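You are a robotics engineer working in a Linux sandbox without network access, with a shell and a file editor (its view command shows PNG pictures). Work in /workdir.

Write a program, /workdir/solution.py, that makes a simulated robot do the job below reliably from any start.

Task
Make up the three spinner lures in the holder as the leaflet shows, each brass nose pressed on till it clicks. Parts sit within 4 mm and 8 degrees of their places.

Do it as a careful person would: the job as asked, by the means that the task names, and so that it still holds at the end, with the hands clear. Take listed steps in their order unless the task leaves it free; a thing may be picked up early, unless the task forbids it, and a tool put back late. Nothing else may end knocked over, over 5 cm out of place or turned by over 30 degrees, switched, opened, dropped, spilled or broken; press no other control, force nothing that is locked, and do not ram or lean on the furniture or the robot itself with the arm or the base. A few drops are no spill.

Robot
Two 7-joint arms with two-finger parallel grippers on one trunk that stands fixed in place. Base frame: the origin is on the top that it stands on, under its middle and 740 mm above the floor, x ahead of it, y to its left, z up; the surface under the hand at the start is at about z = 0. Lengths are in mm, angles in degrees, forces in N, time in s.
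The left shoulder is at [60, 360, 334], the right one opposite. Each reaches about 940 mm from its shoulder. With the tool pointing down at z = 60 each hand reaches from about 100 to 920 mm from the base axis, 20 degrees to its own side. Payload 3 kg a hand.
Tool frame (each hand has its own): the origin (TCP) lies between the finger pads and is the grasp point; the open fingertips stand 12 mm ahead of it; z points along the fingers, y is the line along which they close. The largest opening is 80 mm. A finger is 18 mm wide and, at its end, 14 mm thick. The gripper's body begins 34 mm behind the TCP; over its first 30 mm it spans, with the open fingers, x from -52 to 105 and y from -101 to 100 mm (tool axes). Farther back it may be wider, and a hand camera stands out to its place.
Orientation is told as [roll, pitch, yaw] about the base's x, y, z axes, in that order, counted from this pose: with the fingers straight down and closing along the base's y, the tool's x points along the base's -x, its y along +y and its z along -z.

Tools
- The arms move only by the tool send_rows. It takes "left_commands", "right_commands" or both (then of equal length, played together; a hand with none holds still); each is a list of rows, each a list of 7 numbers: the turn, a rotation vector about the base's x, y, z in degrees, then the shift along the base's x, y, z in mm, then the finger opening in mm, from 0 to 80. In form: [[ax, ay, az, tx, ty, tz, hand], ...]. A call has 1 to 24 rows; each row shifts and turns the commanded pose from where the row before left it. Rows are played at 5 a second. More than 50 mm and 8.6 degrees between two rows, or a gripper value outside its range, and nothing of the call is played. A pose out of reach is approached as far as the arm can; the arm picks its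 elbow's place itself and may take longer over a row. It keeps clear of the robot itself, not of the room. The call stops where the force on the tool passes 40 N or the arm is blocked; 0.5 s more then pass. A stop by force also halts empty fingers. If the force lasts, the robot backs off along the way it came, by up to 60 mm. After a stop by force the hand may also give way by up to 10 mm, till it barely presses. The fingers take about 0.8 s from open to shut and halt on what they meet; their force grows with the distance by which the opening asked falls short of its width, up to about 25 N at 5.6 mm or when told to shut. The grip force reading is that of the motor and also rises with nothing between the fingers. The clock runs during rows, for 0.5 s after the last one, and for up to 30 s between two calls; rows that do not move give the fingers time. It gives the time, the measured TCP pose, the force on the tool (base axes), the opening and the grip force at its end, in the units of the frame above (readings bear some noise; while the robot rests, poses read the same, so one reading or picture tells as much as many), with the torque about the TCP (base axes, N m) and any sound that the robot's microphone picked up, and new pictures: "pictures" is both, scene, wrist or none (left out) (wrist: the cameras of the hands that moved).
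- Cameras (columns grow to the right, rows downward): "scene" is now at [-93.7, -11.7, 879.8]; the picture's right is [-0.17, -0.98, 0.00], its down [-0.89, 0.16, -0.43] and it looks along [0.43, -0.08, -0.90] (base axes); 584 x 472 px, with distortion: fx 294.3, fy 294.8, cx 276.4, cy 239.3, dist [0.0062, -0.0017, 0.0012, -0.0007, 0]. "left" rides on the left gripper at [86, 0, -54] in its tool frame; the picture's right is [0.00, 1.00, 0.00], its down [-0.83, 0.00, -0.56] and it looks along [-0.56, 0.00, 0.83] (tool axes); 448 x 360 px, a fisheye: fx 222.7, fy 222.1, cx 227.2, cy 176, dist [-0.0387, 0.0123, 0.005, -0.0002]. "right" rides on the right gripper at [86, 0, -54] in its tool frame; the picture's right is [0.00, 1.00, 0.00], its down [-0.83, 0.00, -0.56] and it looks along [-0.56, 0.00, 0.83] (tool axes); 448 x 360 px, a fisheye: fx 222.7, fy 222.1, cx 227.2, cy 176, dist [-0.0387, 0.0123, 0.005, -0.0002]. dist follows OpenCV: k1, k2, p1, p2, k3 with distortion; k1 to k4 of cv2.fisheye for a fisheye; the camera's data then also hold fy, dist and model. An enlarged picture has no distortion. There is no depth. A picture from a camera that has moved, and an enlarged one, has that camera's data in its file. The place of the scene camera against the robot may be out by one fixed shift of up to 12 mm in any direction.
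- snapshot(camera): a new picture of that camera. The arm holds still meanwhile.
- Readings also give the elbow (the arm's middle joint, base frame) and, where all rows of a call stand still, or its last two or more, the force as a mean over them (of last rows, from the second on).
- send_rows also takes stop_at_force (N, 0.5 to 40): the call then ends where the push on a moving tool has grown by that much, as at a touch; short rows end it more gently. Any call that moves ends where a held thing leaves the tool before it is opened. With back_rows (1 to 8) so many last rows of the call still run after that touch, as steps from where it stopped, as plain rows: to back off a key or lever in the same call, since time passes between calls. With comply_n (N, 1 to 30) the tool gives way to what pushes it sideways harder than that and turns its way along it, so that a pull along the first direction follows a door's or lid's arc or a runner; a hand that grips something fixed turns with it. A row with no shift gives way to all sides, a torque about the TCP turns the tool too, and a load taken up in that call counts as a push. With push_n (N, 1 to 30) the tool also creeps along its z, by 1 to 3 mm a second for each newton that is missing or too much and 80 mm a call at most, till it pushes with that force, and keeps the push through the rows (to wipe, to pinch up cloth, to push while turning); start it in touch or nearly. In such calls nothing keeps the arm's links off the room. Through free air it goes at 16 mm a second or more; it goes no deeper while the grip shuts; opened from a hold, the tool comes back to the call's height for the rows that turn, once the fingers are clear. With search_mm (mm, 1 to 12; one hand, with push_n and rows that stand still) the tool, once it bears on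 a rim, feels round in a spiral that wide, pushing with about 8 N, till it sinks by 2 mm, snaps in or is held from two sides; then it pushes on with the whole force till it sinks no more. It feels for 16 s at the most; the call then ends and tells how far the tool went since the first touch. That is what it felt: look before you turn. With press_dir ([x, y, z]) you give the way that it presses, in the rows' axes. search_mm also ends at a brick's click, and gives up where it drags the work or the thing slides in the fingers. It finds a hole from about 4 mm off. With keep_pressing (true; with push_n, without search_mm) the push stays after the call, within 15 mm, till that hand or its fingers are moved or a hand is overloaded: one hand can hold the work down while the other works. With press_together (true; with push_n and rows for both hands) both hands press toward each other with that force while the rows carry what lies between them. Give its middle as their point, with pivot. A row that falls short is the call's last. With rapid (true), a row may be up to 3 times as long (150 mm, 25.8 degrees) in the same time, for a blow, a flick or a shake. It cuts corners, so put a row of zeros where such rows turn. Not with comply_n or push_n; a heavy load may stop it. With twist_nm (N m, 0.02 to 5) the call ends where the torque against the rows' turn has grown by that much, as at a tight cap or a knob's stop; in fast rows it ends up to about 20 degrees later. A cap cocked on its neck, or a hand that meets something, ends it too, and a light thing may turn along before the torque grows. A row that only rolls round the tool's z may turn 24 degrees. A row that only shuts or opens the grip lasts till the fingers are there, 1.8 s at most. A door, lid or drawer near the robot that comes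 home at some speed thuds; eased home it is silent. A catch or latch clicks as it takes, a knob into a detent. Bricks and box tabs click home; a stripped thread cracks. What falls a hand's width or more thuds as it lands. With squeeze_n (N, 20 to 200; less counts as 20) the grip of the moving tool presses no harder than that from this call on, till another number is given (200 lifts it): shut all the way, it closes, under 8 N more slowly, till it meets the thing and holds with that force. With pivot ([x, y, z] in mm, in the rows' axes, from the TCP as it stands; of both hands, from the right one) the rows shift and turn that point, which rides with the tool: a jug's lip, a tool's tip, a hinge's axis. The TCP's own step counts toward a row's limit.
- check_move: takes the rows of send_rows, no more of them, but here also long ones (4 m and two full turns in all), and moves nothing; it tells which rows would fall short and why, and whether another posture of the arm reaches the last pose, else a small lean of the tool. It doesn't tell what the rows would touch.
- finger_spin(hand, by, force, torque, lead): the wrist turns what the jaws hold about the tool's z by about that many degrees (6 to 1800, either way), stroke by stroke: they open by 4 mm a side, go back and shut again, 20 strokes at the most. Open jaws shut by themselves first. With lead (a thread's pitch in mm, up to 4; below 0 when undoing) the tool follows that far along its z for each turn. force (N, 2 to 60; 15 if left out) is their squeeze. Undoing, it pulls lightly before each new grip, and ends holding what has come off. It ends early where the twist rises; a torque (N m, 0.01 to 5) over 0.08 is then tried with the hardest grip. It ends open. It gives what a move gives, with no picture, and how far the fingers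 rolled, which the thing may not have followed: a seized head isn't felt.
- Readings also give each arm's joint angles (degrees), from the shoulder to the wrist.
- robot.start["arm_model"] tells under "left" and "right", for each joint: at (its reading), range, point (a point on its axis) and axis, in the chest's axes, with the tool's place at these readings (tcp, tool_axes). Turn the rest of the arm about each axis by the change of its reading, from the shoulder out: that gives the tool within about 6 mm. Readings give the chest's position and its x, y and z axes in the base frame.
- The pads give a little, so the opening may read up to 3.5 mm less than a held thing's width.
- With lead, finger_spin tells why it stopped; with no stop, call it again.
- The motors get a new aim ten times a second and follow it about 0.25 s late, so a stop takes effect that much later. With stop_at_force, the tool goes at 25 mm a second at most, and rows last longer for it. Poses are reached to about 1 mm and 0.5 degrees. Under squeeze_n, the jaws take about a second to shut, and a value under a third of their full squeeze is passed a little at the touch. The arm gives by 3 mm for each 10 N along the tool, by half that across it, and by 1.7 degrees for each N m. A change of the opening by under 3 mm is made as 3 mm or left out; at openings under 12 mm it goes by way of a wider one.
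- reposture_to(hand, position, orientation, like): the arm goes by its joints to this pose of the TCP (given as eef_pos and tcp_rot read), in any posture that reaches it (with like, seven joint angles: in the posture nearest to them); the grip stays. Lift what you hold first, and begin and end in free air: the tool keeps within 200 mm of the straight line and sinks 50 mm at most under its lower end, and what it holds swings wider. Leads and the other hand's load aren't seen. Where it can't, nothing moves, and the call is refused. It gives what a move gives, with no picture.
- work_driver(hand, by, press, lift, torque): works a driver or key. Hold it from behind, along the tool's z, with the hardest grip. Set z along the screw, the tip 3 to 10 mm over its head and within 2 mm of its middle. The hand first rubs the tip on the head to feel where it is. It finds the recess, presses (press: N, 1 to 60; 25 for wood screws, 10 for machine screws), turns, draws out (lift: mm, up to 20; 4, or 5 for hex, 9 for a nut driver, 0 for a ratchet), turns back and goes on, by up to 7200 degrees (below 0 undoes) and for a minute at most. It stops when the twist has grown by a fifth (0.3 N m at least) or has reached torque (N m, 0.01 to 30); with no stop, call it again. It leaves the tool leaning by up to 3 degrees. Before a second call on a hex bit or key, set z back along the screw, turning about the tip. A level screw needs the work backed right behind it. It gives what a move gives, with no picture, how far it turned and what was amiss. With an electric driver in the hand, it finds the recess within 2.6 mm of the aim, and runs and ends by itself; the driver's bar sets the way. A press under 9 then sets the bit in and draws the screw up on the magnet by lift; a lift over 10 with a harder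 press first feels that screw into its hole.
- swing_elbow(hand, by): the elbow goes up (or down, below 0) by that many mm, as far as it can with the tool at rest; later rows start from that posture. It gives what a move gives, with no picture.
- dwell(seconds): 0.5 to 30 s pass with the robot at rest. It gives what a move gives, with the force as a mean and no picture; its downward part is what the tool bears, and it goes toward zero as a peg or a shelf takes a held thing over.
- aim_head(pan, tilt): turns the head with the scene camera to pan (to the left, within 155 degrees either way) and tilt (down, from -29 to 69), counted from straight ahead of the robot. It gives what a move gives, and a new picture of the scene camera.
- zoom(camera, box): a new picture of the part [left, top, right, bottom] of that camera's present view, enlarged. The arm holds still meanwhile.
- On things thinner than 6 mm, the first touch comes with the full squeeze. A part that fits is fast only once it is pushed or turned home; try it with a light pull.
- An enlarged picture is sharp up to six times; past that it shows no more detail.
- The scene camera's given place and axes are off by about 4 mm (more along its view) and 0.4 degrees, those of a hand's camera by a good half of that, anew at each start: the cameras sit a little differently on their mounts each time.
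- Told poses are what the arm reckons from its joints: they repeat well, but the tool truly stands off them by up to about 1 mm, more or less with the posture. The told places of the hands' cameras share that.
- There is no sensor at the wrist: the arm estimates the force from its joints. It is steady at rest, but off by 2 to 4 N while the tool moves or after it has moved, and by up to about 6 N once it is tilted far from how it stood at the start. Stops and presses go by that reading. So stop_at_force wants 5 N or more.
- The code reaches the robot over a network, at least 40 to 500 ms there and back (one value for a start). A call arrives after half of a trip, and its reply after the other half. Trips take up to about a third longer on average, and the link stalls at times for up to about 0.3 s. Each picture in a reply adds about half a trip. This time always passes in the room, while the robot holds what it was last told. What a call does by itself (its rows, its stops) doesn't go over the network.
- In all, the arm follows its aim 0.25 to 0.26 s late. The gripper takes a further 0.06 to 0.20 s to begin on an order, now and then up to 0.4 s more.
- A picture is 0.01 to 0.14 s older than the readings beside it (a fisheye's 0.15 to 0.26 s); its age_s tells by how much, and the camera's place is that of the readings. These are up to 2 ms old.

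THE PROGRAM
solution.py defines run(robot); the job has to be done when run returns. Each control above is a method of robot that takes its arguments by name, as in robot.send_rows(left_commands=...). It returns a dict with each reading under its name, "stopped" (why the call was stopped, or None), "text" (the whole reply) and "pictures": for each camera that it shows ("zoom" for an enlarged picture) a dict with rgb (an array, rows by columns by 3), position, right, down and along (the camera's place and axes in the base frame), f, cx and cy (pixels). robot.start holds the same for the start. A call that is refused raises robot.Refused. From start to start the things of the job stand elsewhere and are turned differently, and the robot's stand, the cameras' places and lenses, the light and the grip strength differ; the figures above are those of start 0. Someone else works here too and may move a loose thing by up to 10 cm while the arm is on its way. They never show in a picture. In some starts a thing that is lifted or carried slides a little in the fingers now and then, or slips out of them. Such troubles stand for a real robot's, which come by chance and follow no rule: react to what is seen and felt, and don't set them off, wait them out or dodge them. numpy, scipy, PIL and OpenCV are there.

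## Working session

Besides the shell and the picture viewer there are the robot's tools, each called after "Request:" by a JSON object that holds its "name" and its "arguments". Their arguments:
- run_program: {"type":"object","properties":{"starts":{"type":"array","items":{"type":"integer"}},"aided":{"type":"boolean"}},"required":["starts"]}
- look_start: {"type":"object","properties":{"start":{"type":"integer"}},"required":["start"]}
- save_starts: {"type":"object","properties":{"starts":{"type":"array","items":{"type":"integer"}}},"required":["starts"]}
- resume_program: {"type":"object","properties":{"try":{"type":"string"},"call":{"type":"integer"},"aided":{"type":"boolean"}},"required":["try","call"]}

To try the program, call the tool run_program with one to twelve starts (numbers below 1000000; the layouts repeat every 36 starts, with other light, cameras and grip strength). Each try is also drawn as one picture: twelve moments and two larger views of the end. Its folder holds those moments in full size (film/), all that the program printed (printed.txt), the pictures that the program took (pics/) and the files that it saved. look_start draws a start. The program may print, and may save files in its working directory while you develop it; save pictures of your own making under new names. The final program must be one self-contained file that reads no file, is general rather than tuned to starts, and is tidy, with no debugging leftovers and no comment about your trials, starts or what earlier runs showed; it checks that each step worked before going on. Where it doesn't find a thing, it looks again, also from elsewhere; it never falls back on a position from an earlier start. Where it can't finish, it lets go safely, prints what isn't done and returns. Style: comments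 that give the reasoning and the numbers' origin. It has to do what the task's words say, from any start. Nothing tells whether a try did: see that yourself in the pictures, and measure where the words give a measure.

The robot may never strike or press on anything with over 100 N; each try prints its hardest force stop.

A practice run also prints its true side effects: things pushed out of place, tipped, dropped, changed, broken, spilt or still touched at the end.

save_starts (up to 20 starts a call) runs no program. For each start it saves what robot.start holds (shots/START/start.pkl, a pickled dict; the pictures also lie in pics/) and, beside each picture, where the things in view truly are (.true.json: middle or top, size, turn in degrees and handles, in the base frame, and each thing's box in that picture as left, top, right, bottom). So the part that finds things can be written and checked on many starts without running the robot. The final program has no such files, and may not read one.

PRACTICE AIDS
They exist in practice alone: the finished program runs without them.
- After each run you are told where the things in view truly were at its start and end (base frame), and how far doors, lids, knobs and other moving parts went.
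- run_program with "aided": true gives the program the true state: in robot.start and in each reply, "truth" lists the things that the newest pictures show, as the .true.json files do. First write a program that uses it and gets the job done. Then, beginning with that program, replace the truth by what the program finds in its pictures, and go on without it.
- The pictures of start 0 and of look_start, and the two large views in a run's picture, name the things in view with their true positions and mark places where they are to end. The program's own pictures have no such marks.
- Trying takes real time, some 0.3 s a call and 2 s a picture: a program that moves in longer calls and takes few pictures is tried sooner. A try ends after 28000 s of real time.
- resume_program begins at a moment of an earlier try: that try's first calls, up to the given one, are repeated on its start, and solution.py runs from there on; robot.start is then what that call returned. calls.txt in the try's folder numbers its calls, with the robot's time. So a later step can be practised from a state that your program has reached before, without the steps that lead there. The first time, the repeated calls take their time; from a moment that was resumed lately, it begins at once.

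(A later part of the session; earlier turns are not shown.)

```bash
cd /workdir; cat src/a_head.py src/b_geom.py src/c_room.py src/d_arm.py
```

```text
"""Make up the three spinner lures in the holder, as the leaflet shows.

The head camera maps the bench. The hand cameras, set right on the holder's holes, then measure
each part by fitting its outline in two views. Every grip is planned against the map, for whichever
arm reaches it better, and every step is checked by feel, sight or sound before the next begins.

Lengths are in mm, angles in degrees, forces in N; places are in the robot's base frame.
"""
import itertools
from dataclasses import dataclass, field, replace

import cv2
import numpy as np
from scipy.optimize import least_squares, linear_sum_assignment
from scipy.spatial.transform import Rotation

UP = np.array([0.0, 0.0, 1.0])


class Setback(Exception):
    """A step did not work out. The caller looks again and tries anew."""


class Lost(Setback):
    """A part was searched for everywhere in vain."""


# ---------------------------------------------------------------------------------------------
# Geometry and pictures
# ---------------------------------------------------------------------------------------------

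FINGERS_DOWN = np.diag([-1.0, 1.0, -1.0])  # the tool's axes at roll = pitch = yaw = 0


def unit(v):
    return v / np.maximum(np.linalg.norm(v, axis=-1, keepdims=True), 1e-9)


def heading(yaw):
    return np.array([np.cos(np.radians(yaw)), np.sin(np.radians(yaw)), 0.0])


def yaw_of(v):
    return np.degrees(np.arctan2(v[1], v[0]))


def level_distance(a, b):
    return np.hypot(a[0] - b[0], a[1] - b[1])


def at_height(place, z):
    return np.array([place[0], place[1], z], float)


def turn(rotation_vector):
    return Rotation.from_rotvec(rotation_vector, degrees=True).as_matrix()


def turn_between(old, new):
    return Rotation.from_matrix(new @ np.swapaxes(old, -1, -2)).as_rotvec(degrees=True)


def tool_axes(yaw, tilt=0.0):
    """Fingers closing level. A tilt above 0 leans the hand toward `yaw` and raises its camera."""
    return turn(yaw * UP) @ turn([0.0, tilt, 0.0]) @ FINGERS_DOWN


class Picture:
    """A picture with its camera's place (`eye`) and axes (columns: right, down, along)."""

    def __init__(self, data):
        self.rgb = np.ascontiguousarray(data["rgb"])
        self.eye = np.array(data["position"], float)
        self.axes = np.array([data["right"], data["down"], data["along"]], float).T
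        self.focal = np.array([data["f"], data.get("fy", data["f"])], float)
        self.centre = np.array([data["cx"], data["cy"]], float)
        self.fisheye = data.get("model") == "fisheye"
        self.edge_maps = {}

    def corrected(self, error):
        """The same picture from a camera shifted by error[:3] and turned by error[3:] (own axes)."""
        other = object.__new__(Picture)
        other.__dict__.update(self.__dict__)
        other.eye = self.eye + self.axes @ error[:3]
        other.axes = self.axes @ turn(error[3:])
        return other

    def project(self, points):
        """Pixels of the points. All measuring is done in enlarged pictures, which have no
        distortion; whole ones only serve to aim these, so their few pixels of it are left out."""
        local = (points - self.eye) @ self.axes
        if self.fisheye:
            off_axis = np.linalg.norm(local[..., :2], axis=-1, keepdims=True)
            return self.centre + self.focal * unit(local[..., :2]) * np.arctan2(off_axis, local[..., 2:])
        return self.centre + self.focal * local[..., :2] / np.maximum(local[..., 2:], 1e-6)

    def pixels_per_mm(self, place):
        return self.focal[0] / ((place - self.eye) @ self.axes[:, 2])

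    def sample(self, points):
        """Colours at a 2-D array of points, and which of these lie in the picture."""
        pixels = self.project(points).astype(np.float32)
        size = np.array(self.rgb.shape[1::-1])
        inside = ((pixels >= 1) & (pixels <= size - 2)).all(axis=-1)
        return cv2.remap(self.rgb, pixels[..., 0], pixels[..., 1], cv2.INTER_LINEAR), inside

    def box_round(self, place, reach):
        """The box to enlarge so as to see all that lies within `reach` of the place."""
        corners = self.project(place + reach * np.vstack([self.axes.T[:2], -self.axes.T[:2]]))
        size = np.array(self.rgb.shape[1::-1], float) - 1
        # Past six times an enlargement shows no more detail.
        half = np.clip(np.ptp(corners, axis=0).max() / 2, size.max() / 14, size.min() / 2)
        middle = np.clip(self.project(place), half, size - half)
        return [float(v) for v in (*(middle - half), *(middle + half))]


# ---------------------------------------------------------------------------------------------
# What the hands must keep clear of
# ---------------------------------------------------------------------------------------------

ROOMY = 15.0  # more clearance than this is no better
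TIGHT = 1.5   # less than this counts as a collision


def block(place, yaw, length, width, top, rounding=0.0):
    """An obstacle: an upright prism on a rectangle, grown all round by `rounding`."""
    return (place[0], place[1], *heading(yaw)[:2], length / 2, width / 2, rounding, top)


def post(place, radius, top):
    return block(place, 0, 0, 0, top, radius)


def beside(obstacle, points):
    """Level distance of the points from an obstacle's outline, below 0 inside it."""
    x, y, cos, sin, half_length, half_width, rounding, _ = obstacle
    dx, dy = points[..., 0] - x, points[..., 1] - y
    along, across = np.abs(dx * cos + dy * sin) - half_length, np.abs(dy * cos - dx * sin) - half_width
    outside = np.hypot(np.maximum(along, 0), np.maximum(across, 0))
    return outside + np.minimum(np.maximum(along, across), 0) - rounding


def clearance(obstacles, points, radii):
    """Least level gap between each set of balls (sets, balls, 3) and the obstacles.

    Heights are known far better than outlines, so whatever a ball passes over by more than the
    arm's 1.2 mm of error does not count. Nothing overhangs: a pose that is clear can always be
    reached and left straight up and down.
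    """
    if len(points) == 0:
        return np.zeros(0)
    gaps = np.full(points.shape[:2], ROOMY)
    radii = np.broadcast_to(radii, gaps.shape)
    underside = points[..., 2] - radii - 1.2
    gaps[underside < 0] = -ROOMY
    middle = points.reshape(-1, 3).mean(axis=0)
    spread = np.abs(points[..., :2] - middle[:2]).max() * 1.42 + radii.max() + ROOMY
    for obstacle in obstacles:
        if beside(obstacle, middle) < spread:
            low = underside < obstacle[-1]
            gaps[low] = np.minimum(gaps[low], beside(obstacle, points[low]) - radii[low])
    return gaps.min(axis=1)


def covered_by(obstacles, place):
    """A test for points near the place that the obstacles hide from a camera."""
    near = [obstacle for obstacle in obstacles if beside(obstacle, place) < 130]

    def hidden(points, eye):
        rays = points[:, None] + np.arange(1.5, 110, 3)[:, None] * unit(eye - points)[:, None]
        blocked = np.zeros(len(points), bool)
        for obstacle in near:
            blocked |= ((beside(obstacle, rays) < 0) & (rays[..., 2] < obstacle[-1])).any(axis=1)
        return blocked

    return hidden


def box_skin(x, y, z, spacing, radius):
    """Balls (x, y, z, radius) on the faces of a box."""
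    ticks = [np.linspace(low, high, int(np.ceil(abs(high - low) / spacing)) + 1) for low, high in (x, y, z)]
    grid = np.stack(np.meshgrid(*ticks), axis=-1).reshape(-1, 3)
    on_face = ((grid == [x[0], y[0], z[0]]) | (grid == [x[1], y[1], z[1]])).any(axis=1)
    return np.c_[grid[on_face], np.full(on_face.sum(), radius)]


# The hand in the tool frame, from its data sheet and pictures of it. A finger is given from its
# pad's face outward: the tip, and the shank that flares toward the palm.
FINGER = np.vstack([box_skin((-9, 9), (0, 14), (-6, 12), 4.5, 0), box_skin((-10, 10), (4, 20), (-16, -7), 7, 1),
                    box_skin((-10, 10), (6, 27), (-34, -17), 9, 2)])
HAND = np.vstack([box_skin((-32, 32), (-101, 101), (-46, -34), 11, 4),      # palm
                  box_skin((-52, 32), (-101, 101), (-100, -46), 18, 4),     # its back, with the camera's clamp
                  box_skin((32, 96), (-45, 45), (-60, -47), 13, 4),         # camera
                  box_skin((32, 112), (-45, 45), (-100, -64), 18, 4),
                  [(0, 0, -z, 52) for z in range(130, 260, 30)]])           # flange and last joint


def hand_clearance(obstacles, places, axes, opening, load=()):
    """Clearance of the hand, and of the balls of its `load`, at each of several tool poses."""
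    finger = FINGER + [0, opening / 2, 0, 0]
    balls = np.vstack([HAND, finger, finger * [1, -1, 1, 1], *load])
    points = np.asarray(places)[:, None] + balls[:, :3] @ np.swapaxes(axes, 1, 2)
    return clearance(obstacles, points, balls[:, 3])


# ---------------------------------------------------------------------------------------------
# The arms
# ---------------------------------------------------------------------------------------------

class Kinematics:
    """An arm's joints, from the robot's own model. All methods work on many postures at once."""

    def __init__(self, start, side):
        model = start["arm_model"][side]
        chest, origin = np.array(start["chest axes"]).T, np.array(start["chest position"])
        self.at, self.limits = np.array(model["at"]), np.array(model["range"])
        self.points = np.array(model["point"]) @ chest.T + origin
        self.axes = unit(np.array(model["axis"]) @ chest.T)
        self.tcp = chest @ model["tcp"] + origin
        self.tool = chest @ np.array(model["tool_axes"]).T
        self.crosses = [np.cross(np.eye(3), axis) for axis in self.axes]

    def forward(self, postures):
        """Tool places and axes, and a point on each joint's axis with that axis."""
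        rotation, shift = np.tile(np.eye(3), (len(postures), 1, 1)), np.zeros((len(postures), 3))
        points, axes = [], []
        for point, axis, cross, angle in zip(self.points, self.axes, self.crosses, np.radians(postures - self.at).T):
            points.append(rotation @ point + shift)
            axes.append(rotation @ axis)
            angle = angle[:, None, None]
            rotation = rotation @ (np.eye(3) + np.sin(angle) * cross + (1 - np.cos(angle)) * (cross @ cross))
            shift = points[-1] - rotation @ point
        return rotation @ self.tcp + shift, rotation @ self.tool, np.stack(points, 1), np.stack(axes, 1)

    def margins(self, postures):
        return np.minimum(postures - self.limits[:, 0], self.limits[:, 1] - postures)

    def refine(self, places, axes, postures):
        """Postures for the tool poses, from first guesses, and their strain (inf: out of reach).

        Damped least squares. The spare freedom keeps the joints off their limits and the elbow
        upright, for there the robot's own solver follows straight rows without swinging it.
        """
        postures, lever, steps = np.array(postures, float), 300.0, 36
        for step in range(steps):
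            place, tool, points, joint_axes = self.forward(postures)
            error = np.c_[places - place, lever * np.radians(turn_between(tool, axes))]
            miss = np.linalg.norm(error, axis=1)
            error *= (130 / np.maximum(miss, 130))[:, None]
            jacobian = np.concatenate([np.cross(joint_axes, place[:, None] - points), lever * joint_axes], axis=2)
            inverse = jacobian @ np.linalg.inv(np.swapaxes(jacobian, 1, 2) @ jacobian + 25 * np.eye(6))
            ease = 0.4 * np.sign(self.limits.mean(axis=1) - postures) * np.maximum(20 - self.margins(postures), 0)
            ease[:, 2:4] = postures[:, 2:4] * [-0.2, 0]
            ease *= step < steps - 6
            error -= np.radians(np.einsum("nj,njk->nk", ease, jacobian))
            postures += np.degrees(np.einsum("njk,nk->nj", inverse, error)) + ease
            postures = np.clip(postures, *self.limits.T)
        margins = self.margins(postures)
        strain = np.maximum(20 - margins, 0).sum(axis=1) + np.abs(postures) @ [0, 0, 0.3, 0, 0.04, 0, 0]
        # Straight rows need reach to spare. The elbow is stretched at 27 degrees, and 55 leave 20 mm;
        # the wrist is stretched at 0.
        strain += np.maximum(75 - postures[:, 3], 0) + np.maximum(20 - postures[:, 5], 0)
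        return postures, np.where((miss < 0.5) & (margins.min(axis=1) > 4) & (postures[:, 3] > 55), strain, np.inf)

    def solve(self, places, axes):
        """The least strained posture for each tool pose, and its strain."""
        places, axes, rolls = np.asarray(places), np.asarray(axes), (-160, -45, 70)
        guesses = np.repeat([[[0.0, 15, 0, 120, 0, 45, roll]] for roll in rolls], len(places), axis=1)
        guesses[..., 0] = self.axes[0, 2] * yaw_of((places - self.points[0]).T)
        postures, strain = self.refine(np.vstack([places] * len(rolls)), np.vstack([axes] * len(rolls)),
                                       guesses.reshape(-1, 7))
        best = strain.reshape(len(rolls), -1).argmin(axis=0) * len(places) + np.arange(len(places))
        return postures[best], strain[best]

    def link_clearance(self, obstacles, postures):
        """Clearance of the wrist and the outer half of the forearm."""
        _, _, points, axes = self.forward(postures)
        elbow, wrist, pitch_axis = points[:, 3], points[:, 5], axes[:, 5]
        balls = [wrist + 35 * pitch_axis, wrist - 35 * pitch_axis, 0.75 * wrist + 0.25 * elbow, (wrist + elbow) / 2]
        return clearance(obstacles, np.stack(balls, axis=1), 70.0)


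@dataclass(eq=False)
class Pose:
    """A tool pose for an arm. `posture` holds the tool `rise` above it."""
    arm: "Arm"
    place: np.ndarray
    axes: np.ndarray
    rise: float
    posture: np.ndarray
    room: float  # the hand's clearance
    cost: float

    @property
    def price(self):
        """The cost, and more where a posture much like this one has gone wrong before."""
        return self.cost + sum(80 * np.exp(-np.sum((self.posture - bad) ** 2) / 25 ** 2) for bad in self.arm.shunned)

    def shun(self):
        self.arm.shunned.append(self.posture)


class Arm:
    """One arm with its hand and camera. It follows the commanded pose, as rows are relative to it."""

    def __init__(self, robot, side, home):
        self.robot, self.side, self.home = robot, side, np.array(home, float)
        self.joints = Kinematics(robot.start, side)
        self.base, self.home_place = self.joints.points[0], self.joints.forward(self.home[None])[0][0]
        self.heard, self.shunned = [], []
        self.read(robot.start)
        self.aim, self.aim_axes, self.opening = self.place, self.axes, min(self.gap, 80.0)
        data = robot.start["pictures"].get(side) or robot.snapshot(camera=side)["pictures"][side]
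        self.camera = Picture(data)
        self.mount = self.axes.T @ (self.camera.eye - self.place), self.axes.T @ self.camera.axes
        self.camera_error = np.zeros(6)

    def read(self, reply):
        side = self.side
        self.place = np.array(reply[f"{side}_eef_pos"], float)
        self.axes = Rotation.from_euler("xyz", reply[f"{side}_tcp_rot"], degrees=True).as_matrix() @ FINGERS_DOWN
        self.posture = np.array(reply[f"{side}_joint angles"], float)
        self.force = np.array(reply[f"{side}_contact_force"], float)
        self.gap = reply[f"{side}_finger_gap"]
        self.stopped = reply.get("stopped")
        if reply.get("heard"):
            self.heard.append(str(reply["heard"]))

    def rows(self, rows, **options):
        self.read(self.robot.send_rows(**{f"{self.side}_commands": np.asarray(rows, float).tolist()}, **options))

    def move(self, place, axes=None, step=30.0, touch=None, loaded=False):
        """Go straight to a pose and let the arm settle. False if a touch of `touch` N came first.

        A `loaded` arm is pressing on something, so it is not expected to arrive.
        """
        place, axes = np.array(place, float), self.aim_axes if axes is None else axes
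        shift, rotation = place - self.aim, turn_between(self.aim_axes, axes)
        count = int(max(np.linalg.norm(shift) / step, np.linalg.norm(rotation) / 8)) + 1
        rows = [[*rotation / count, *shift / count, self.opening]] * count + [[0] * 6 + [self.opening]] * 2
        for first in range(0, len(rows), 24):
            self.rows(rows[first:first + 24], **({"stop_at_force": touch} if touch else {}))
            if self.stopped:
                self.aim, self.aim_axes = self.place, self.axes
                if touch and "force" in self.stopped:
                    return False
                raise Setback(f"the {self.side} arm {self.stopped}")
        self.aim, self.aim_axes = place, axes
        astray = np.linalg.norm(self.place - place) > 3 or np.linalg.norm(turn_between(self.axes, axes)) > 2.5
        if astray and not loaded:
            self.aim, self.aim_axes = self.place, self.axes
            raise Setback(f"the {self.side} arm fell short")
        return True

    def trim(self, place):
        """Take up the half millimetre by which friction in the joints leaves the tool off its aim."""
        for _ in range(2):
            if level_distance(self.place, place) > 0.25 or abs(self.place[2] - place[2]) > 0.5:
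                self.move(self.aim + place - self.place)

    def set_fingers(self, opening):
        self.opening = float(min(opening, 80))
        self.rows([[0] * 6 + [self.opening]] * 3)

    def rate(self, obstacles, places, axes, opening, rise=0.0, shifts=((0, 0, 0),)):
        """A Pose for each of the tool poses, to be come down on from `rise` above it.

        The cost grows with strain and tightness. It is inf where the arm cannot go, or the hand is
        not clear at each of the `shifts`, which are given in its own axes.
        """
        places, axes = np.reshape(places, (-1, 3)), np.reshape(axes, (-1, 3, 3))
        rise = np.broadcast_to(rise, len(places))
        postures, cost = np.zeros((len(places), 7)), np.full(len(places), np.inf)
        room = np.min([hand_clearance(obstacles, places + axes @ shift, axes, opening) for shift in shifts], axis=0)
        free = room >= TIGHT
        if free.any():
            low, strain = self.joints.solve(places[free], axes[free])
            postures[free], strain_above = self.joints.refine((places + np.outer(rise, UP))[free], axes[free], low)
            least = np.minimum(room[free], self.joints.link_clearance(obstacles, low))
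            cost[free] = np.where(least >= TIGHT, np.maximum(strain, strain_above) + 100 / np.maximum(least, TIGHT), np.inf)
        return [Pose(self, *values) for values in zip(places, axes, rise, postures, room, cost)]

    def travel(self, obstacles, goal, load=()):
        """Go by the joints to the posture `goal`, over or round the obstacles.

        `load` holds balls (x, y, z, radius) in the tool frame that stand for a carried thing.
        """
        ends = np.array([self.posture, goal])
        places, axes, _, _ = self.joints.forward(ends)
        routes = [list(ends)]
        for lift in (50, 130, 230):
            raised, strain = self.joints.refine(places + lift * UP, axes, ends)
            raised = [posture if np.isfinite(s) else end for posture, s, end in zip(raised, strain, ends)]
            routes.append([ends[0], *raised, goal])
        # Last resort: draw the hand up high, and swing and turn it there.
        high = [np.array([end[0], -15, 0, 115, 0, 80, end[6]]) for end in ends]
        routes.append([ends[0], raised[0], *high, raised[1], goal])

        def room(postures, things):
            way, way_axes, _, _ = self.joints.forward(postures)
            return min(hand_clearance(things, way, way_axes, self.gap, load).min(),
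                       self.joints.link_clearance(things, postures).min())

        # Keep 8 mm over and beside everything, or what the ends of the way leave of that.
        distant, close = [], []
        for thing in obstacles:
            taller = (*thing[:-1], thing[-1] + 8)
            if room(ends, [taller]) >= 8:
                distant.append(taller)
            else:
                close.append(([thing], min(room(ends, [thing]), 8) - 1))

        def clear(stops):
            postures = np.vstack([np.linspace(a, b, int(np.abs(b - a).max() / 2) + 4) for a, b in zip(stops, stops[1:])])
            return all(room(postures, things) >= wanted for things, wanted in [*close, (distant, 7)])

        route = next(filter(clear, routes), None)
        if route is None:
            raise Setback(f"no clear way for the {self.side} arm")
        for a, b in zip(route, route[1:]):
            # Short stretches pin the robot's own path to the one that was checked.
            for posture in np.linspace(a, b, int(np.ceil((np.abs(b - a) / [35, 30, 40, 35, 70, 60, 110]).max())) + 1)[1:]:
                self.reposture(posture)

    def reposture(self, posture):
        (place,), (axes,), _, _ = self.joints.forward(posture[None])
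        angles = Rotation.from_matrix(axes @ FINGERS_DOWN).as_euler("xyz", degrees=True)
        try:
            self.read(self.robot.reposture_to(hand=self.side, position=place.tolist(), orientation=angles.tolist(),
                                              like=posture.tolist()))
        except self.robot.Refused as refusal:
            raise Setback(f"the {self.side} arm refused a move: {refusal}") from None
        if self.stopped or np.linalg.norm(self.place - place) > 3:
            self.aim, self.aim_axes = self.place, self.axes
            raise Setback(f"the {self.side} arm {self.stopped or 'fell short'}")
        self.aim, self.aim_axes = place, axes

    def look(self, place, reach):
        """An enlarged picture of what lies within `reach` of the place."""
        self.camera.eye, self.camera.axes = self.place + self.axes @ self.mount[0], self.axes @ self.mount[1]
        reply = self.robot.zoom(camera=self.side, box=self.camera.corrected(self.camera_error).box_round(place, reach))
        return Picture(reply["pictures"]["zoom"]).corrected(self.camera_error)

    def look_twice(self, place, reach, spread):
        """Two such pictures, from `spread` to either side of the present pose."""
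        middle, pictures = self.aim, []
        for side in (-spread, spread):
            self.move(middle + side * self.aim_axes[:, 1])
            pictures.append(self.look(place, reach))
        return pictures
```

```bash
cd /workdir; cat src/e_fit.py src/f_things.py src/g_bench.py
```

```text
# ---------------------------------------------------------------------------------------------
# Measuring things by their outlines
# ---------------------------------------------------------------------------------------------

def circle(radius, height, middle=(0, 0), sides=36):
    angles = np.linspace(0, 2 * np.pi, sides + 1)
    return np.c_[middle[0] + radius * np.cos(angles), middle[1] + radius * np.sin(angles), np.full(sides + 1, height)]


def lathed(*profile):
    """Points on a solid of revolution, from pairs of height and radius."""
    return np.vstack([circle(radius, height) for height, radius in profile])


def cuboid(length, width, height):
    return np.array(list(itertools.product((-length / 2, length / 2), (-width / 2, width / 2), (0, height))), float)


@dataclass(eq=False)
class Shape:
    """A thing's form in its own frame: z along its bore, from the middle of its underside."""
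    name: str
    solids: list                              # point sets; the outline of each one's hull shows
    rims: list = field(default_factory=list)  # (closed line, normal of the face it lies on)
    spacing: float = 0.7                      # of the points taken along the outline

    def __post_init__(self):
        self.points = np.vstack(self.solids or [line for line, _ in self.rims])
        core = self.solids[0] if self.solids else self.points
        self.middle = (core.min(axis=0) + core.max(axis=0)) / 2

    def edges(self, place, axes, picture, hidden=None):
        """Points on the edges that the camera sees of the thing, and the edges' directions."""
        lines, hulls = [], []
        for solid in self.solids:
            points = place + solid @ axes.T
            pixels = picture.project(points).astype(np.float32)
            corners = cv2.convexHull(pixels, returnPoints=False)[:, 0]
            lines.append(points[np.r_[corners, corners[0]]])
            hulls.append((pixels[corners], np.linalg.norm(points.mean(axis=0) - picture.eye)))
        for line, normal in self.rims:
            points = place + line @ axes.T
            if (axes @ normal) @ unit(picture.eye - points[0]) > 0.12:
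                lines.append(points)
        points, tangents = [], []
        for index, line in enumerate(lines):
            steps = np.diff(line, axis=0)
            sight = unit(line[0] - picture.eye)
            length = np.r_[0, np.cumsum(np.linalg.norm(np.cross(steps, sight), axis=1) + 1e-9)]
            marks = np.arange(self.spacing / 2, length[-1], self.spacing)
            step = np.searchsorted(length, marks) - 1
            dots = line[step] + steps[step] * ((marks - length[step]) / np.diff(length)[step])[:, None]
            shown = np.ones(len(dots), bool)
            if index < len(hulls):
                pixels = picture.project(dots)
                for hull, distance in hulls:
                    if distance < hulls[index][1]:
                        # A nearer solid covers what falls inside its outline.
                        sides, offsets = np.roll(hull, -1, axis=0) - hull, pixels[:, None] - hull
                        shown &= (sides[:, 0] * offsets[..., 1] - sides[:, 1] * offsets[..., 0] < 0).any(axis=1)
            points.append(dots[shown])
            tangents.append(unit(steps[step[shown]]))
        points, tangents = np.vstack(points), np.vstack(tangents)
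        pixels = picture.project(points)
        shown = ((pixels > 0) & (pixels < picture.rgb.shape[1::-1])).all(axis=1)
        if hidden:
            shown &= ~hidden(points, picture.eye)
        return points[shown], tangents[shown]


@dataclass(eq=False)
class Fit:
    """A shape at a pose, with the share of its edges that the pictures bear out."""
    shape: Shape
    place: np.ndarray
    axes: np.ndarray
    share: float = 0.0
    length: float = 0.0  # of the edges that ought to show
    mismatch: dict = None  # by colour: how far the thing looks from it

    @property
    def colour(self):
        return min(self.mismatch, key=self.mismatch.get)

    @property
    def evidence(self):
        # Clutter alone bears out about a third of any outline.
        return (self.share - 0.35) * self.length

    @property
    def middle(self):
        return self.place + self.axes @ self.shape.middle

    @property
    def points(self):
        return self.place + self.shape.points @ self.axes.T

    @property
    def tilt(self):
        return np.degrees(np.arccos(np.clip(self.axes[2, 2], -1, 1)))

    def turned(self, rotation_vector):
        """The same thing turned about its middle."""
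        axes = turn(rotation_vector) @ self.axes
        return replace(self, place=self.middle - axes @ self.shape.middle, axes=axes)

    def seen_from(self, place, axes):
        """The same thing told in the frame of a tool at that pose."""
        return replace(self, place=(self.place - place) @ axes, axes=axes.T @ self.axes)

    def carried(self, place, axes):
        """The reverse of seen_from."""
        return replace(self, place=place + axes @ self.place, axes=axes @ self.axes)


def edge_map(picture, blur):
    """Thinned edges as (cos, sin) of twice their direction, blurred; 1 on a clear edge."""
    maps = picture.edge_maps
    if "thin" not in maps:
        # On a log scale a black bead stands out as well as a white one.
        smooth = cv2.GaussianBlur(np.log(picture.rgb.astype(np.float32) + 20), (0, 0), 1.3)
        dx, dy = (cv2.Sobel(smooth, cv2.CV_32F, *order, scale=0.45) for order in ((1, 0), (0, 1)))
        doubled = np.dstack([(dx * dx - dy * dy).sum(axis=2), 2 * (dx * dy).sum(axis=2)])
        power = np.linalg.norm(doubled, axis=2)
        angle = np.arctan2(doubled[..., 1], doubled[..., 0]) / 2
        rows, columns = np.indices(power.shape, np.float32)
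        crest = np.ones(power.shape, bool)
        for way in (1, -1):
            crest &= power >= cv2.remap(power, columns + way * np.cos(angle), rows + way * np.sin(angle), cv2.INTER_LINEAR)
        # Steps of more than some 6 % count in full, the grain of the picture hardly at all.
        maps["thin"] = doubled * (crest / (power + 0.06 ** 2))[..., None]
    blur = round(max(blur, 0.8), 1)
    if blur not in maps:
        wide = cv2.GaussianBlur(maps["thin"], (0, 0), blur) * np.float32(blur * np.sqrt(2 * np.pi))
        maps[blur] = wide / np.maximum(np.linalg.norm(wide, axis=2, keepdims=True), 1)
    return maps[blur]


def edge_directions(picture, points, tangents):
    """What edge_map would hold at the points if the edges were there."""
    u, v = unit(picture.project(points + 0.1 * tangents) - picture.project(points)).T
    return np.stack([v * v - u * u, -2 * u * v], axis=-1)


def edges_across(picture, points, tangents, offsets):
    """Directions across the edges, and how well the picture shows each edge at the offsets."""
    across = unit(np.cross(points - picture.eye, tangents))
    pixels = picture.project(points[:, None] + offsets[:, None] * across[:, None]).astype(np.float32)
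    found = cv2.remap(edge_map(picture, 1.0), pixels[..., 0], pixels[..., 1], cv2.INTER_LINEAR)
    match = np.einsum("nok,nk->no", found, edge_directions(picture, points, tangents))
    # Only edges within some 25 degrees of the right direction count.
    return across, np.maximum(3 * match - 2 * np.linalg.norm(found, axis=2), 0)


def refine(start, pictures, shifts, turns, frame=np.eye(3), reach=1.2, hidden=None):
    """Slide a fit onto the edges in the pictures.

    `shifts` and `turns` tell how far it may be expected to lie off `start`, along and about the
    axes of `frame`; `reach` how far off an edge may be. `hidden` picks out points that are covered.
    """
    shape, middle, axes = start.shape, start.middle, start.axes
    # Unknowns: shift, turn, and a shift for each picture, as the arm's poses disagree a little.
    slack = [0.2 if len(pictures) > 1 else 0] * 3 * len(pictures)
    stiffness = 1 / np.maximum(np.r_[shifts, np.radians(turns), slack], 1e-4) ** 2
    change = np.zeros(len(stiffness))
    for scale in np.r_[np.geomspace(reach, 0.15, 11), 0.15, 0.15]:
        normal, pull, shown = np.diag(stiffness), -stiffness * change, []
        for index, picture in enumerate(pictures):
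            own = slice(6 + 3 * index, 9 + 3 * index)
            points, tangents = shape.edges(middle + change[own] - axes @ shape.middle, axes, picture, hidden)
            if len(points) == 0:
                continue
            pixel = 1 / picture.pixels_per_mm(middle)
            width = max(scale, 0.8 * pixel)
            offsets = np.arange(-int(2.5 * width / pixel + 1), int(2.5 * width / pixel + 1) + 1) * pixel
            across, found = edges_across(picture, points, tangents, offsets)
            found = found * np.exp(-0.5 * (offsets / width) ** 2)
            total = found.sum(axis=1)
            # Neighbouring points share their errors, hence the wide 3 * width.
            weight = total / (total + 0.7) / (3 * width) ** 2
            jacobian = np.zeros((len(points), len(change)))
            jacobian[:, :6], jacobian[:, own] = np.c_[across @ frame, np.cross(points - middle, across) @ frame], across
            normal += jacobian.T @ (jacobian * weight[:, None])
            pull += jacobian.T @ (weight * (found @ offsets) / (total + 1e-6))
            shown.append(found.max(axis=1))
        step = np.linalg.solve(normal, pull) * (1.5 if scale > 0.16 else 1)
        change += step
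        middle, axes = middle + frame @ step[:3], turn(np.degrees(frame @ step[3:6])) @ axes
    shown = np.concatenate(shown or [[0.0]])
    return replace(start, place=middle - axes @ shape.middle, axes=axes,
                   share=float(np.minimum(shown / 0.6, 1).mean()), length=len(shown) * shape.spacing)


def scan(guesses, pictures, shifts, blur=0.8, hidden=None):
    """Each guess moved by that one of the shifts at which its edges match best, best first."""
    results, views = [], []
    centre = guesses[0].middle
    for picture in pictures:
        per_mm = picture.pixels_per_mm(centre)
        shrink = min(1.0, 1.6 / (blur * per_mm))
        small = cv2.resize(edge_map(picture, blur * per_mm), None, fx=shrink, fy=shrink, interpolation=cv2.INTER_AREA)
        moves = np.round((picture.project(centre + shifts) - picture.project(centre)) * shrink).astype(int)
        views.append((picture, shrink, small, moves))
    for guess in guesses:
        scores, count = np.zeros(len(shifts)), 0
        for picture, shrink, small, moves in views:
            points, tangents = guess.shape.edges(guess.place, guess.axes, picture, hidden)
            if len(points) == 0:
                continue
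            pixels = np.round((picture.project(points) + 0.5) * shrink - 0.5).astype(int)
            corner = pixels.min(axis=0)
            template = np.zeros((*(np.ptp(pixels, axis=0) + 1)[::-1], 2), np.float32)
            np.add.at(template, tuple((pixels - corner).T[::-1]), edge_directions(picture, points, tangents))
            left, top = corner + moves.min(axis=0)
            size = np.ptp(moves, axis=0) + template.shape[1::-1]
            window = cv2.warpAffine(small, np.float32([[1, 0, -left], [0, 1, -top]]), tuple(map(int, size)), flags=cv2.INTER_NEAREST)
            scores += cv2.matchTemplate(window, template, cv2.TM_CCORR)[tuple((moves - moves.min(axis=0)).T[::-1])]
            count += len(points)
        best = scores.argmax()
        results.append(replace(guess, place=guess.place + shifts[best],
                               share=scores[best] / max(count, 1), length=count * guess.shape.spacing))
    return sorted(results, key=lambda fit: -fit.evidence)


def lattice(reach, step, heights=(0,)):
    """Shifts that cover a disc at each of the heights."""
    ticks = np.arange(-int(reach / step), int(reach / step) + 1) * step
    grid = np.stack(np.meshgrid(ticks, ticks, heights), axis=-1).reshape(-1, 3).astype(float)
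    return grid[np.hypot(grid[:, 0], grid[:, 1]) <= reach]


# ---------------------------------------------------------------------------------------------
# The things of the job. Their sizes were measured in close-up pictures of the hand cameras.
# ---------------------------------------------------------------------------------------------

def bore_rims(height):
    return [(circle(1.8, 0), -UP), (circle(1.8, height), UP)]


def bead(name, height, radii):
    half = list(zip(np.multiply([0, 0.07, 0.2, 0.5], height), radii))
    return Shape(name, [lathed(*half, *[(height - h, r) for h, r in half])], bore_rims(height))


def blade(way):
    outline, pitch = [(5, 2.6), (14, 4.8), (19.4, 4.0), (21.3, 1.9)], np.radians(36)
    return np.array([(way * along, way * side * half * np.cos(pitch) - way * skin * np.sin(pitch),
                      5 + side * half * np.sin(pitch) + skin * np.cos(pitch))
                     for along, half in outline for side in (-1, 1) for skin in (-0.4, 0.4)])


# A propeller's blades and a nose's eye lie along the x axis.
EYE = lathed((-0.4, 3.15), (0.4, 3.15))[:, [0, 2, 1]] + 23.7 * UP
BIG_BEAD = bead("big bead", 14, [5.45, 6.85, 7.5, 7.8])
SMALL_BEAD = bead("small bead", 11, [4.8, 5.5, 6.05, 6.4])
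PROPELLER = Shape("propeller", [lathed((0, 5), (0.4, 5.4), (9.6, 5.4), (10, 5)), blade(1), blade(-1)], bore_rims(10))
NOSE = Shape("nose", [lathed((0, 6.35), (14.1, 6.35), (18.1, 5.2), (20.8, 2.1)), EYE], [(circle(2.35, 0), -UP)])
BODY = Shape("body", [lathed((0, 6.4), (1, 6.9), (32, 6.9), (40, 5.2)), lathed((40, 1.05), (87.3, 1.05), (90, 0))])


def slab(name, length, width, height, rims=()):
    top = cuboid(length, width, height)[[1, 3, 7, 5, 1]]
    return Shape(name, [cuboid(length, width, height)], [(top, UP), *rims], spacing=2.0)


HOLDER_TOP, HOLE_PITCH, HOLE_RADIUS = 24.0, 60.0, 7.4
HOLE = Shape("hole", [], [(circle(HOLE_RADIUS, 0), UP)], spacing=1.0)
HOLES = Shape("holes", [], [(circle(HOLE_RADIUS, HOLDER_TOP, (k * HOLE_PITCH, 0)), UP) for k in (-1, 0, 1)], spacing=1.0)
HOLDER = slab("holder", 156, 48, HOLDER_TOP, HOLES.rims)
BOARD = slab("board", 184, 124, 12)
RACK = slab("rack", 160, 44, 18)
RACK_PITCH, RACK_FLOOR = 52.0, 4.0
LEVELS = np.array([0, RACK_FLOOR, 12, 18, HOLDER_TOP])  # of the tops that a part may rest on

# The leaflet, step by step: the part, the height at which its underside comes to sit, and its
# colour for the holes with the yellow, the green and the blue mark.
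MARKS = ("yellow", "green", "blue")
LEAFLET = [(BODY, 6.0, MARKS),
           (BIG_BEAD, 46.0, ("red", "orange", "pink")),
           (PROPELLER, 60.0, ("gold", "silver", "gold")),
           (SMALL_BEAD, 70.0, ("black", "white", "yellow")),
           (NOSE, 82.0, ("brass", "brass", "brass"))]
SEAT = {shape: seat for shape, seat, _ in LEAFLET}
PALETTE = {shape: colours for shape, _, colours in LEAFLET}
WIRE_TIP = SEAT[BODY] + 90

# Red, green and blue over the strongest of them, and that one over the surroundings'.
TINTS = {"red": (1, 0.33, 0.31, 1.3), "orange": (1, 0.53, 0.25, 1.3), "pink": (1, 0.61, 0.71, 1.3),
         "gold": (1, 0.75, 0.31, 1.3), "brass": (1, 0.75, 0.31, 1.3), "silver": (1, 0.98, 0.94, 1.3),
         "black": (1, 0.98, 0.97, 0.45), "white": (1, 0.97, 0.93, 1.3), "yellow": (1, 0.82, 0.25, 1.3),
         "green": (0.42, 1, 0.45, 1.3), "blue": (0.28, 0.48, 1, 1.3)}


# ---------------------------------------------------------------------------------------------
# The bench
# ---------------------------------------------------------------------------------------------

def best_rectangle(image, length, width, yaws):
    """Column, row and turn of the rectangle (in pixels) that stands out most from its border."""
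    reach = int(np.hypot(length, width) / 2) + 8
    x, y = np.meshgrid(*[np.arange(-reach, reach + 1.0)] * 2)
    best = []
    for yaw in yaws:
        edge = beside(block((0, 0), yaw, length, width, 0), np.dstack([x, y]))
        inner, border = edge < 0, (edge > 0) & (edge < 6)
        scores = cv2.filter2D(image, -1, (inner / inner.sum() - border / border.sum()).astype(np.float32))
        _, score, _, (column, row) = cv2.minMaxLoc(scores)
        best.append((score, column, row, yaw))
    return max(best)


def shadow(obstacle, eye, z):
    """Points that span what an obstacle hides from a camera, on the level z."""
    x, y, cos, sin, half_length, half_width, rounding, top = obstacle
    corners = cuboid(2 * half_length, 2 * half_width, min(top, 0.7 * eye[2])) @ [[cos, sin, 0], [-sin, cos, 0], [0, 0, 1]]
    corners = (corners[:, None] + circle(rounding + 2, 0, (x, y), sides=12)).reshape(-1, 3)
    return eye + (corners - eye) * (eye[2] - z) / (eye[2] - corners[:, 2:])


class Bench:
    """Where the large things stand. `inward` points at the wall, `along` runs beside it."""

    def __init__(self, robot):
        self.robot = robot
        # The robot stands on the bench at 45 degrees to the wall, its head turned to the work.
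        self.side = 1 if robot.start["head pan, tilt"][0] < 0 else -1
        self.inward, self.along = heading(45 * self.side), heading(-45 * self.side)
        self.camera_error = np.zeros(6)
        self.tiles, self.boards, self.holder, self.rack, self.leaflet = [], [], None, None, None

    def spot(self, inward, along, z=0.0):
        return np.multiply.outer(inward, self.inward) + np.multiply.outer(along, self.along) + z * UP

    def photograph(self):
        """Cover the reach of both arms with enlarged pictures of the head camera."""
        whole = Picture(self.robot.aim_head(pan=-30 * self.side, tilt=62)["pictures"]["scene"])
        boxes = [whole.box_round(self.spot(inward, along), 175) for inward in (-20, 260) for along in (20, 280, 540, 800)]
        self.tiles = [Picture(self.robot.zoom(camera="scene", box=box)["pictures"]["zoom"]) for box in boxes]

    @property
    def pictures(self):
        return [tile.corrected(self.camera_error) for tile in self.tiles]

    def uncorrected(self, place):
        """Where something that is seen at the place would be seen without the camera's correction."""
        raw, picture = self.tiles[0], self.pictures[0]
        return raw.eye + raw.axes @ picture.axes.T @ (place - picture.eye)

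    def top_view(self, pictures, pitch, z, obstacles=()):
        """The pictures joined into a view from above, with the grey of the bench as 1 in each colour.

        Returns the view, where it is known, and the places of its pixels. What the obstacles hide
        is left out.
        """
        points = self.spot(*np.meshgrid(np.arange(-240, 500, pitch), np.arange(-130, 980, pitch), indexing="ij"), z)
        view, known = np.ones(points.shape, np.float32), np.zeros(points.shape[:2], bool)
        for picture in pictures:
            colours, inside = picture.sample(points)
            colours, inside = colours + np.float32(8), inside.astype(np.uint8)
            for obstacle in obstacles:
                hidden = (shadow(obstacle, picture.eye, z) - points[0, 0]) @ np.c_[self.along, self.inward] / pitch
                cv2.fillConvexPoly(inside, cv2.convexHull(np.round(hidden).astype(np.int32)), 0)
            shared, new = (inside > 0) & known, (inside > 0) & ~known
            if new.any():
                # Each picture has an exposure of its own.
                ratios = view[shared] / colours[shared] if shared.sum() > 100 else 1 / colours[new]
                view[new] = colours[new] * np.median(ratios, axis=0)
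                known |= new
        if known.any():
            view[known] /= np.median(view[known], axis=0)
        return view, known, points

    def map(self):
        """Find the leaflet, the holder, the two boards and the rack."""
        pitch = 2.0
        view, _, points = self.top_view(self.pictures, pitch, 6)
        inward = points @ self.inward
        light = cv2.blur(view.min(axis=2), (3, 3))
        wood = (view[..., 0] > 1.5 * view[..., 2]).astype(np.float32)

        count, labels, stats, _ = cv2.connectedComponentsWithStats(((light > 1.3) & (inward > 200)).astype(np.uint8))
        paper = labels == 1 + np.argmax(stats[1:, cv2.CC_STAT_AREA]) if count > 1 else labels < 0
        if paper.sum() * pitch ** 2 < 8000:
            raise Setback("the leaflet is not to be seen")
        # Its foot is the longest side of its outline that faces the robot.
        hull = cv2.approxPolyDP(cv2.convexHull(cv2.findNonZero(paper.astype(np.uint8))), 2, True)[:, 0]
        sides = [(a, b) for a, b in zip(hull, np.roll(hull, -1, axis=0)) if b[0] > a[0]]
        a, b = (points[row, column] for column, row in max(sides, key=lambda ends: ends[1][0] - ends[0][0]))
        self.leaflet = at_height((a + b) / 2, 0), unit(b - a)
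        behind = (points - self.leaflet[0]) @ self.behind_leaflet > -6

        def find(shape, image, yaws):
            length, width, _ = np.ptp(shape.points, axis=0)
            score, column, row, yaw = best_rectangle(image, length / pitch, width / pitch, yaws)
            if score < 0.15:
                raise Setback(f"the {shape.name} is not to be seen")
            direction = np.cos(np.radians(yaw)) * self.along + np.sin(np.radians(yaw)) * self.inward
            fit = self.measure(Fit(shape, at_height(points[row, column], 0), turn(yaw_of(direction) * UP)))
            image[beside(self.outline(fit), points) < 4] = image.min()
            return fit

        if self.holder is None:
            self.holder = find(HOLDER, np.where(behind | (inward < -40), 1, np.clip(light, 1, 1.6)), range(-6, 7, 3))
        wood[behind] = 0
        self.boards = [find(BOARD, wood, range(-90, 90, 3)) for _ in range(2)]
        self.rack = find(RACK, wood, range(-90, 90, 3))

    def measure(self, guess):
        """Fit a thing that stands flat on the bench in the head camera's pictures."""
        pictures = sorted(self.pictures, key=lambda p: np.abs(p.project(guess.middle) - np.array(p.rgb.shape[1::-1]) / 2).max())[:2]
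        guesses = [replace(guess, axes=turn(yaw * UP) @ guess.axes) for yaw in (-3, -1.5, 0, 1.5, 3)]
        return refine(scan(guesses, pictures, lattice(18, 1), blur=1.5)[0], pictures, (3, 3, 0), (0, 0, 2))

    @property
    def behind_leaflet(self):
        return self.side * np.cross(UP, self.leaflet[1])

    @staticmethod
    def outline(fit):
        return block(fit.place, yaw_of(fit.axes[:, 0]), *np.ptp(fit.shape.points, axis=0))

    def robot_parts(self):
        """The wall, the head's mast with its foot, and the arms' bases."""
        return [block(self.spot(1050, 0), yaw_of(self.inward), 1000, 4000, 2000),
                post((0, 0), 55, 30), block((-15, 0), 0, 160, 48, 130, 5), block((-160, 0), 0, 240, 140, 130),
                post((60, 360), 95, 420), post((60, -360), 95, 420)]

    def tall_things(self):
        """All that stands up from the bench, but for the boards."""
        if self.leaflet is None:
            # Not mapped yet: keep above the leaflet's height everywhere.
            return self.robot_parts() + [block(self.spot(250, 450), yaw_of(self.along), 1000, 700, 270)]
        things = self.robot_parts() + [self.outline(self.holder), self.outline(self.rack)]
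        yaw = yaw_of(self.holder.axes[:, 0])
        for x in (-30, 30):
            # The holder's four lugs, with their bolts.
            things.append(block(self.holder.place + x * self.holder.axes[:, 0], yaw, 24, 92, 4))
            things += [post(self.holder.place + self.holder.axes @ [x, y, 0], 6.5, 9) for y in (-35, 35)]
        # The leaflet is a tent 420 wide, 193 deep and 265 high.
        foot, direction = self.leaflet
        for z in np.arange(0, 265, 26.5):
            things.append(block(foot + 96 * self.behind_leaflet, yaw_of(direction), 430, 197 - z * 193 / 265, z + 26.5))
        return things

    def obstacles(self):
        # The mast leans back from its foot, so it hides less of the bench than this post would.
        things = self.tall_things() + [post((0, 0), 35, 1200)]
        for board in self.boards:
            things.append(self.outline(board))
            things += [post(board.place + board.axes @ [x, y, 0], 2, 18) for x in (-62, 0, 62) for y in (-36, 36)]
        return things

    def blobs(self, pictures, standing):
        """Places where something the size of a part stands out, with its strength, the plainest first.

        `standing` holds further obstacles that are to be left out of the pictures.
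        """
        pitch = 1.5
        view, known, points = self.top_view(pictures, pitch, 8, self.tall_things() + standing)
        tone = np.log(cv2.GaussianBlur(view, (0, 0), 0.5))
        # What is hidden is taken for bare bench, as bright as the bench near by.
        bare = (known & (np.abs(tone[..., 0] - tone[..., 2]) < 0.15)).astype(np.float32)
        near = cv2.blur(tone * bare[..., None], (61, 61)) / (cv2.blur(bare, (61, 61))[..., None] + 1e-3)
        tone = np.where(known[..., None], tone, near)
        # Channels: brightness, and two of hue, which no shadow changes.
        tone = cv2.transform(tone, np.array([[0.6, 0.6, 0.6], [1.4, 0, -1.4], [0.8, -1.6, 0.8]]))
        # A part differs from what lies round it in every direction; the edge of a board does not.
        yaws = [*range(0, 360, 20), *(yaw_of(board.axes[:, 0]) + k for board in self.boards for k in (0, 90, 180, 270))]
        contrast = np.full(known.shape, 0.6, np.float32)
        for yaw in yaws:
            differences = []
            for distance in (17, 30):
                column, row = distance / pitch * heading(yaw) @ np.c_[self.along, self.inward]
                step = tone - cv2.warpAffine(tone, np.float32([[1, 0, -column], [0, 1, -row]]), known.shape[::-1],
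                                             borderMode=cv2.BORDER_REPLICATE)
                # Shadows take away up to about a quarter of the light.
                step[..., 0] = np.maximum(np.maximum(step[..., 0], 0), -0.7 * step[..., 0] - 0.25)
                differences.append(np.sqrt(cv2.transform(step ** 2, np.ones((1, 3)))))
            contrast = np.minimum(contrast, np.maximum(*differences))
        strength = cv2.GaussianBlur(np.maximum(contrast - 0.07, 0) * known, (0, 0), 4.5 / pitch)
        peaks = (strength == cv2.dilate(strength, np.ones((11, 11)))) & (strength > 0.05)
        return sorted(zip(strength[peaks], points[peaks]), key=lambda peak: -peak[0])
```

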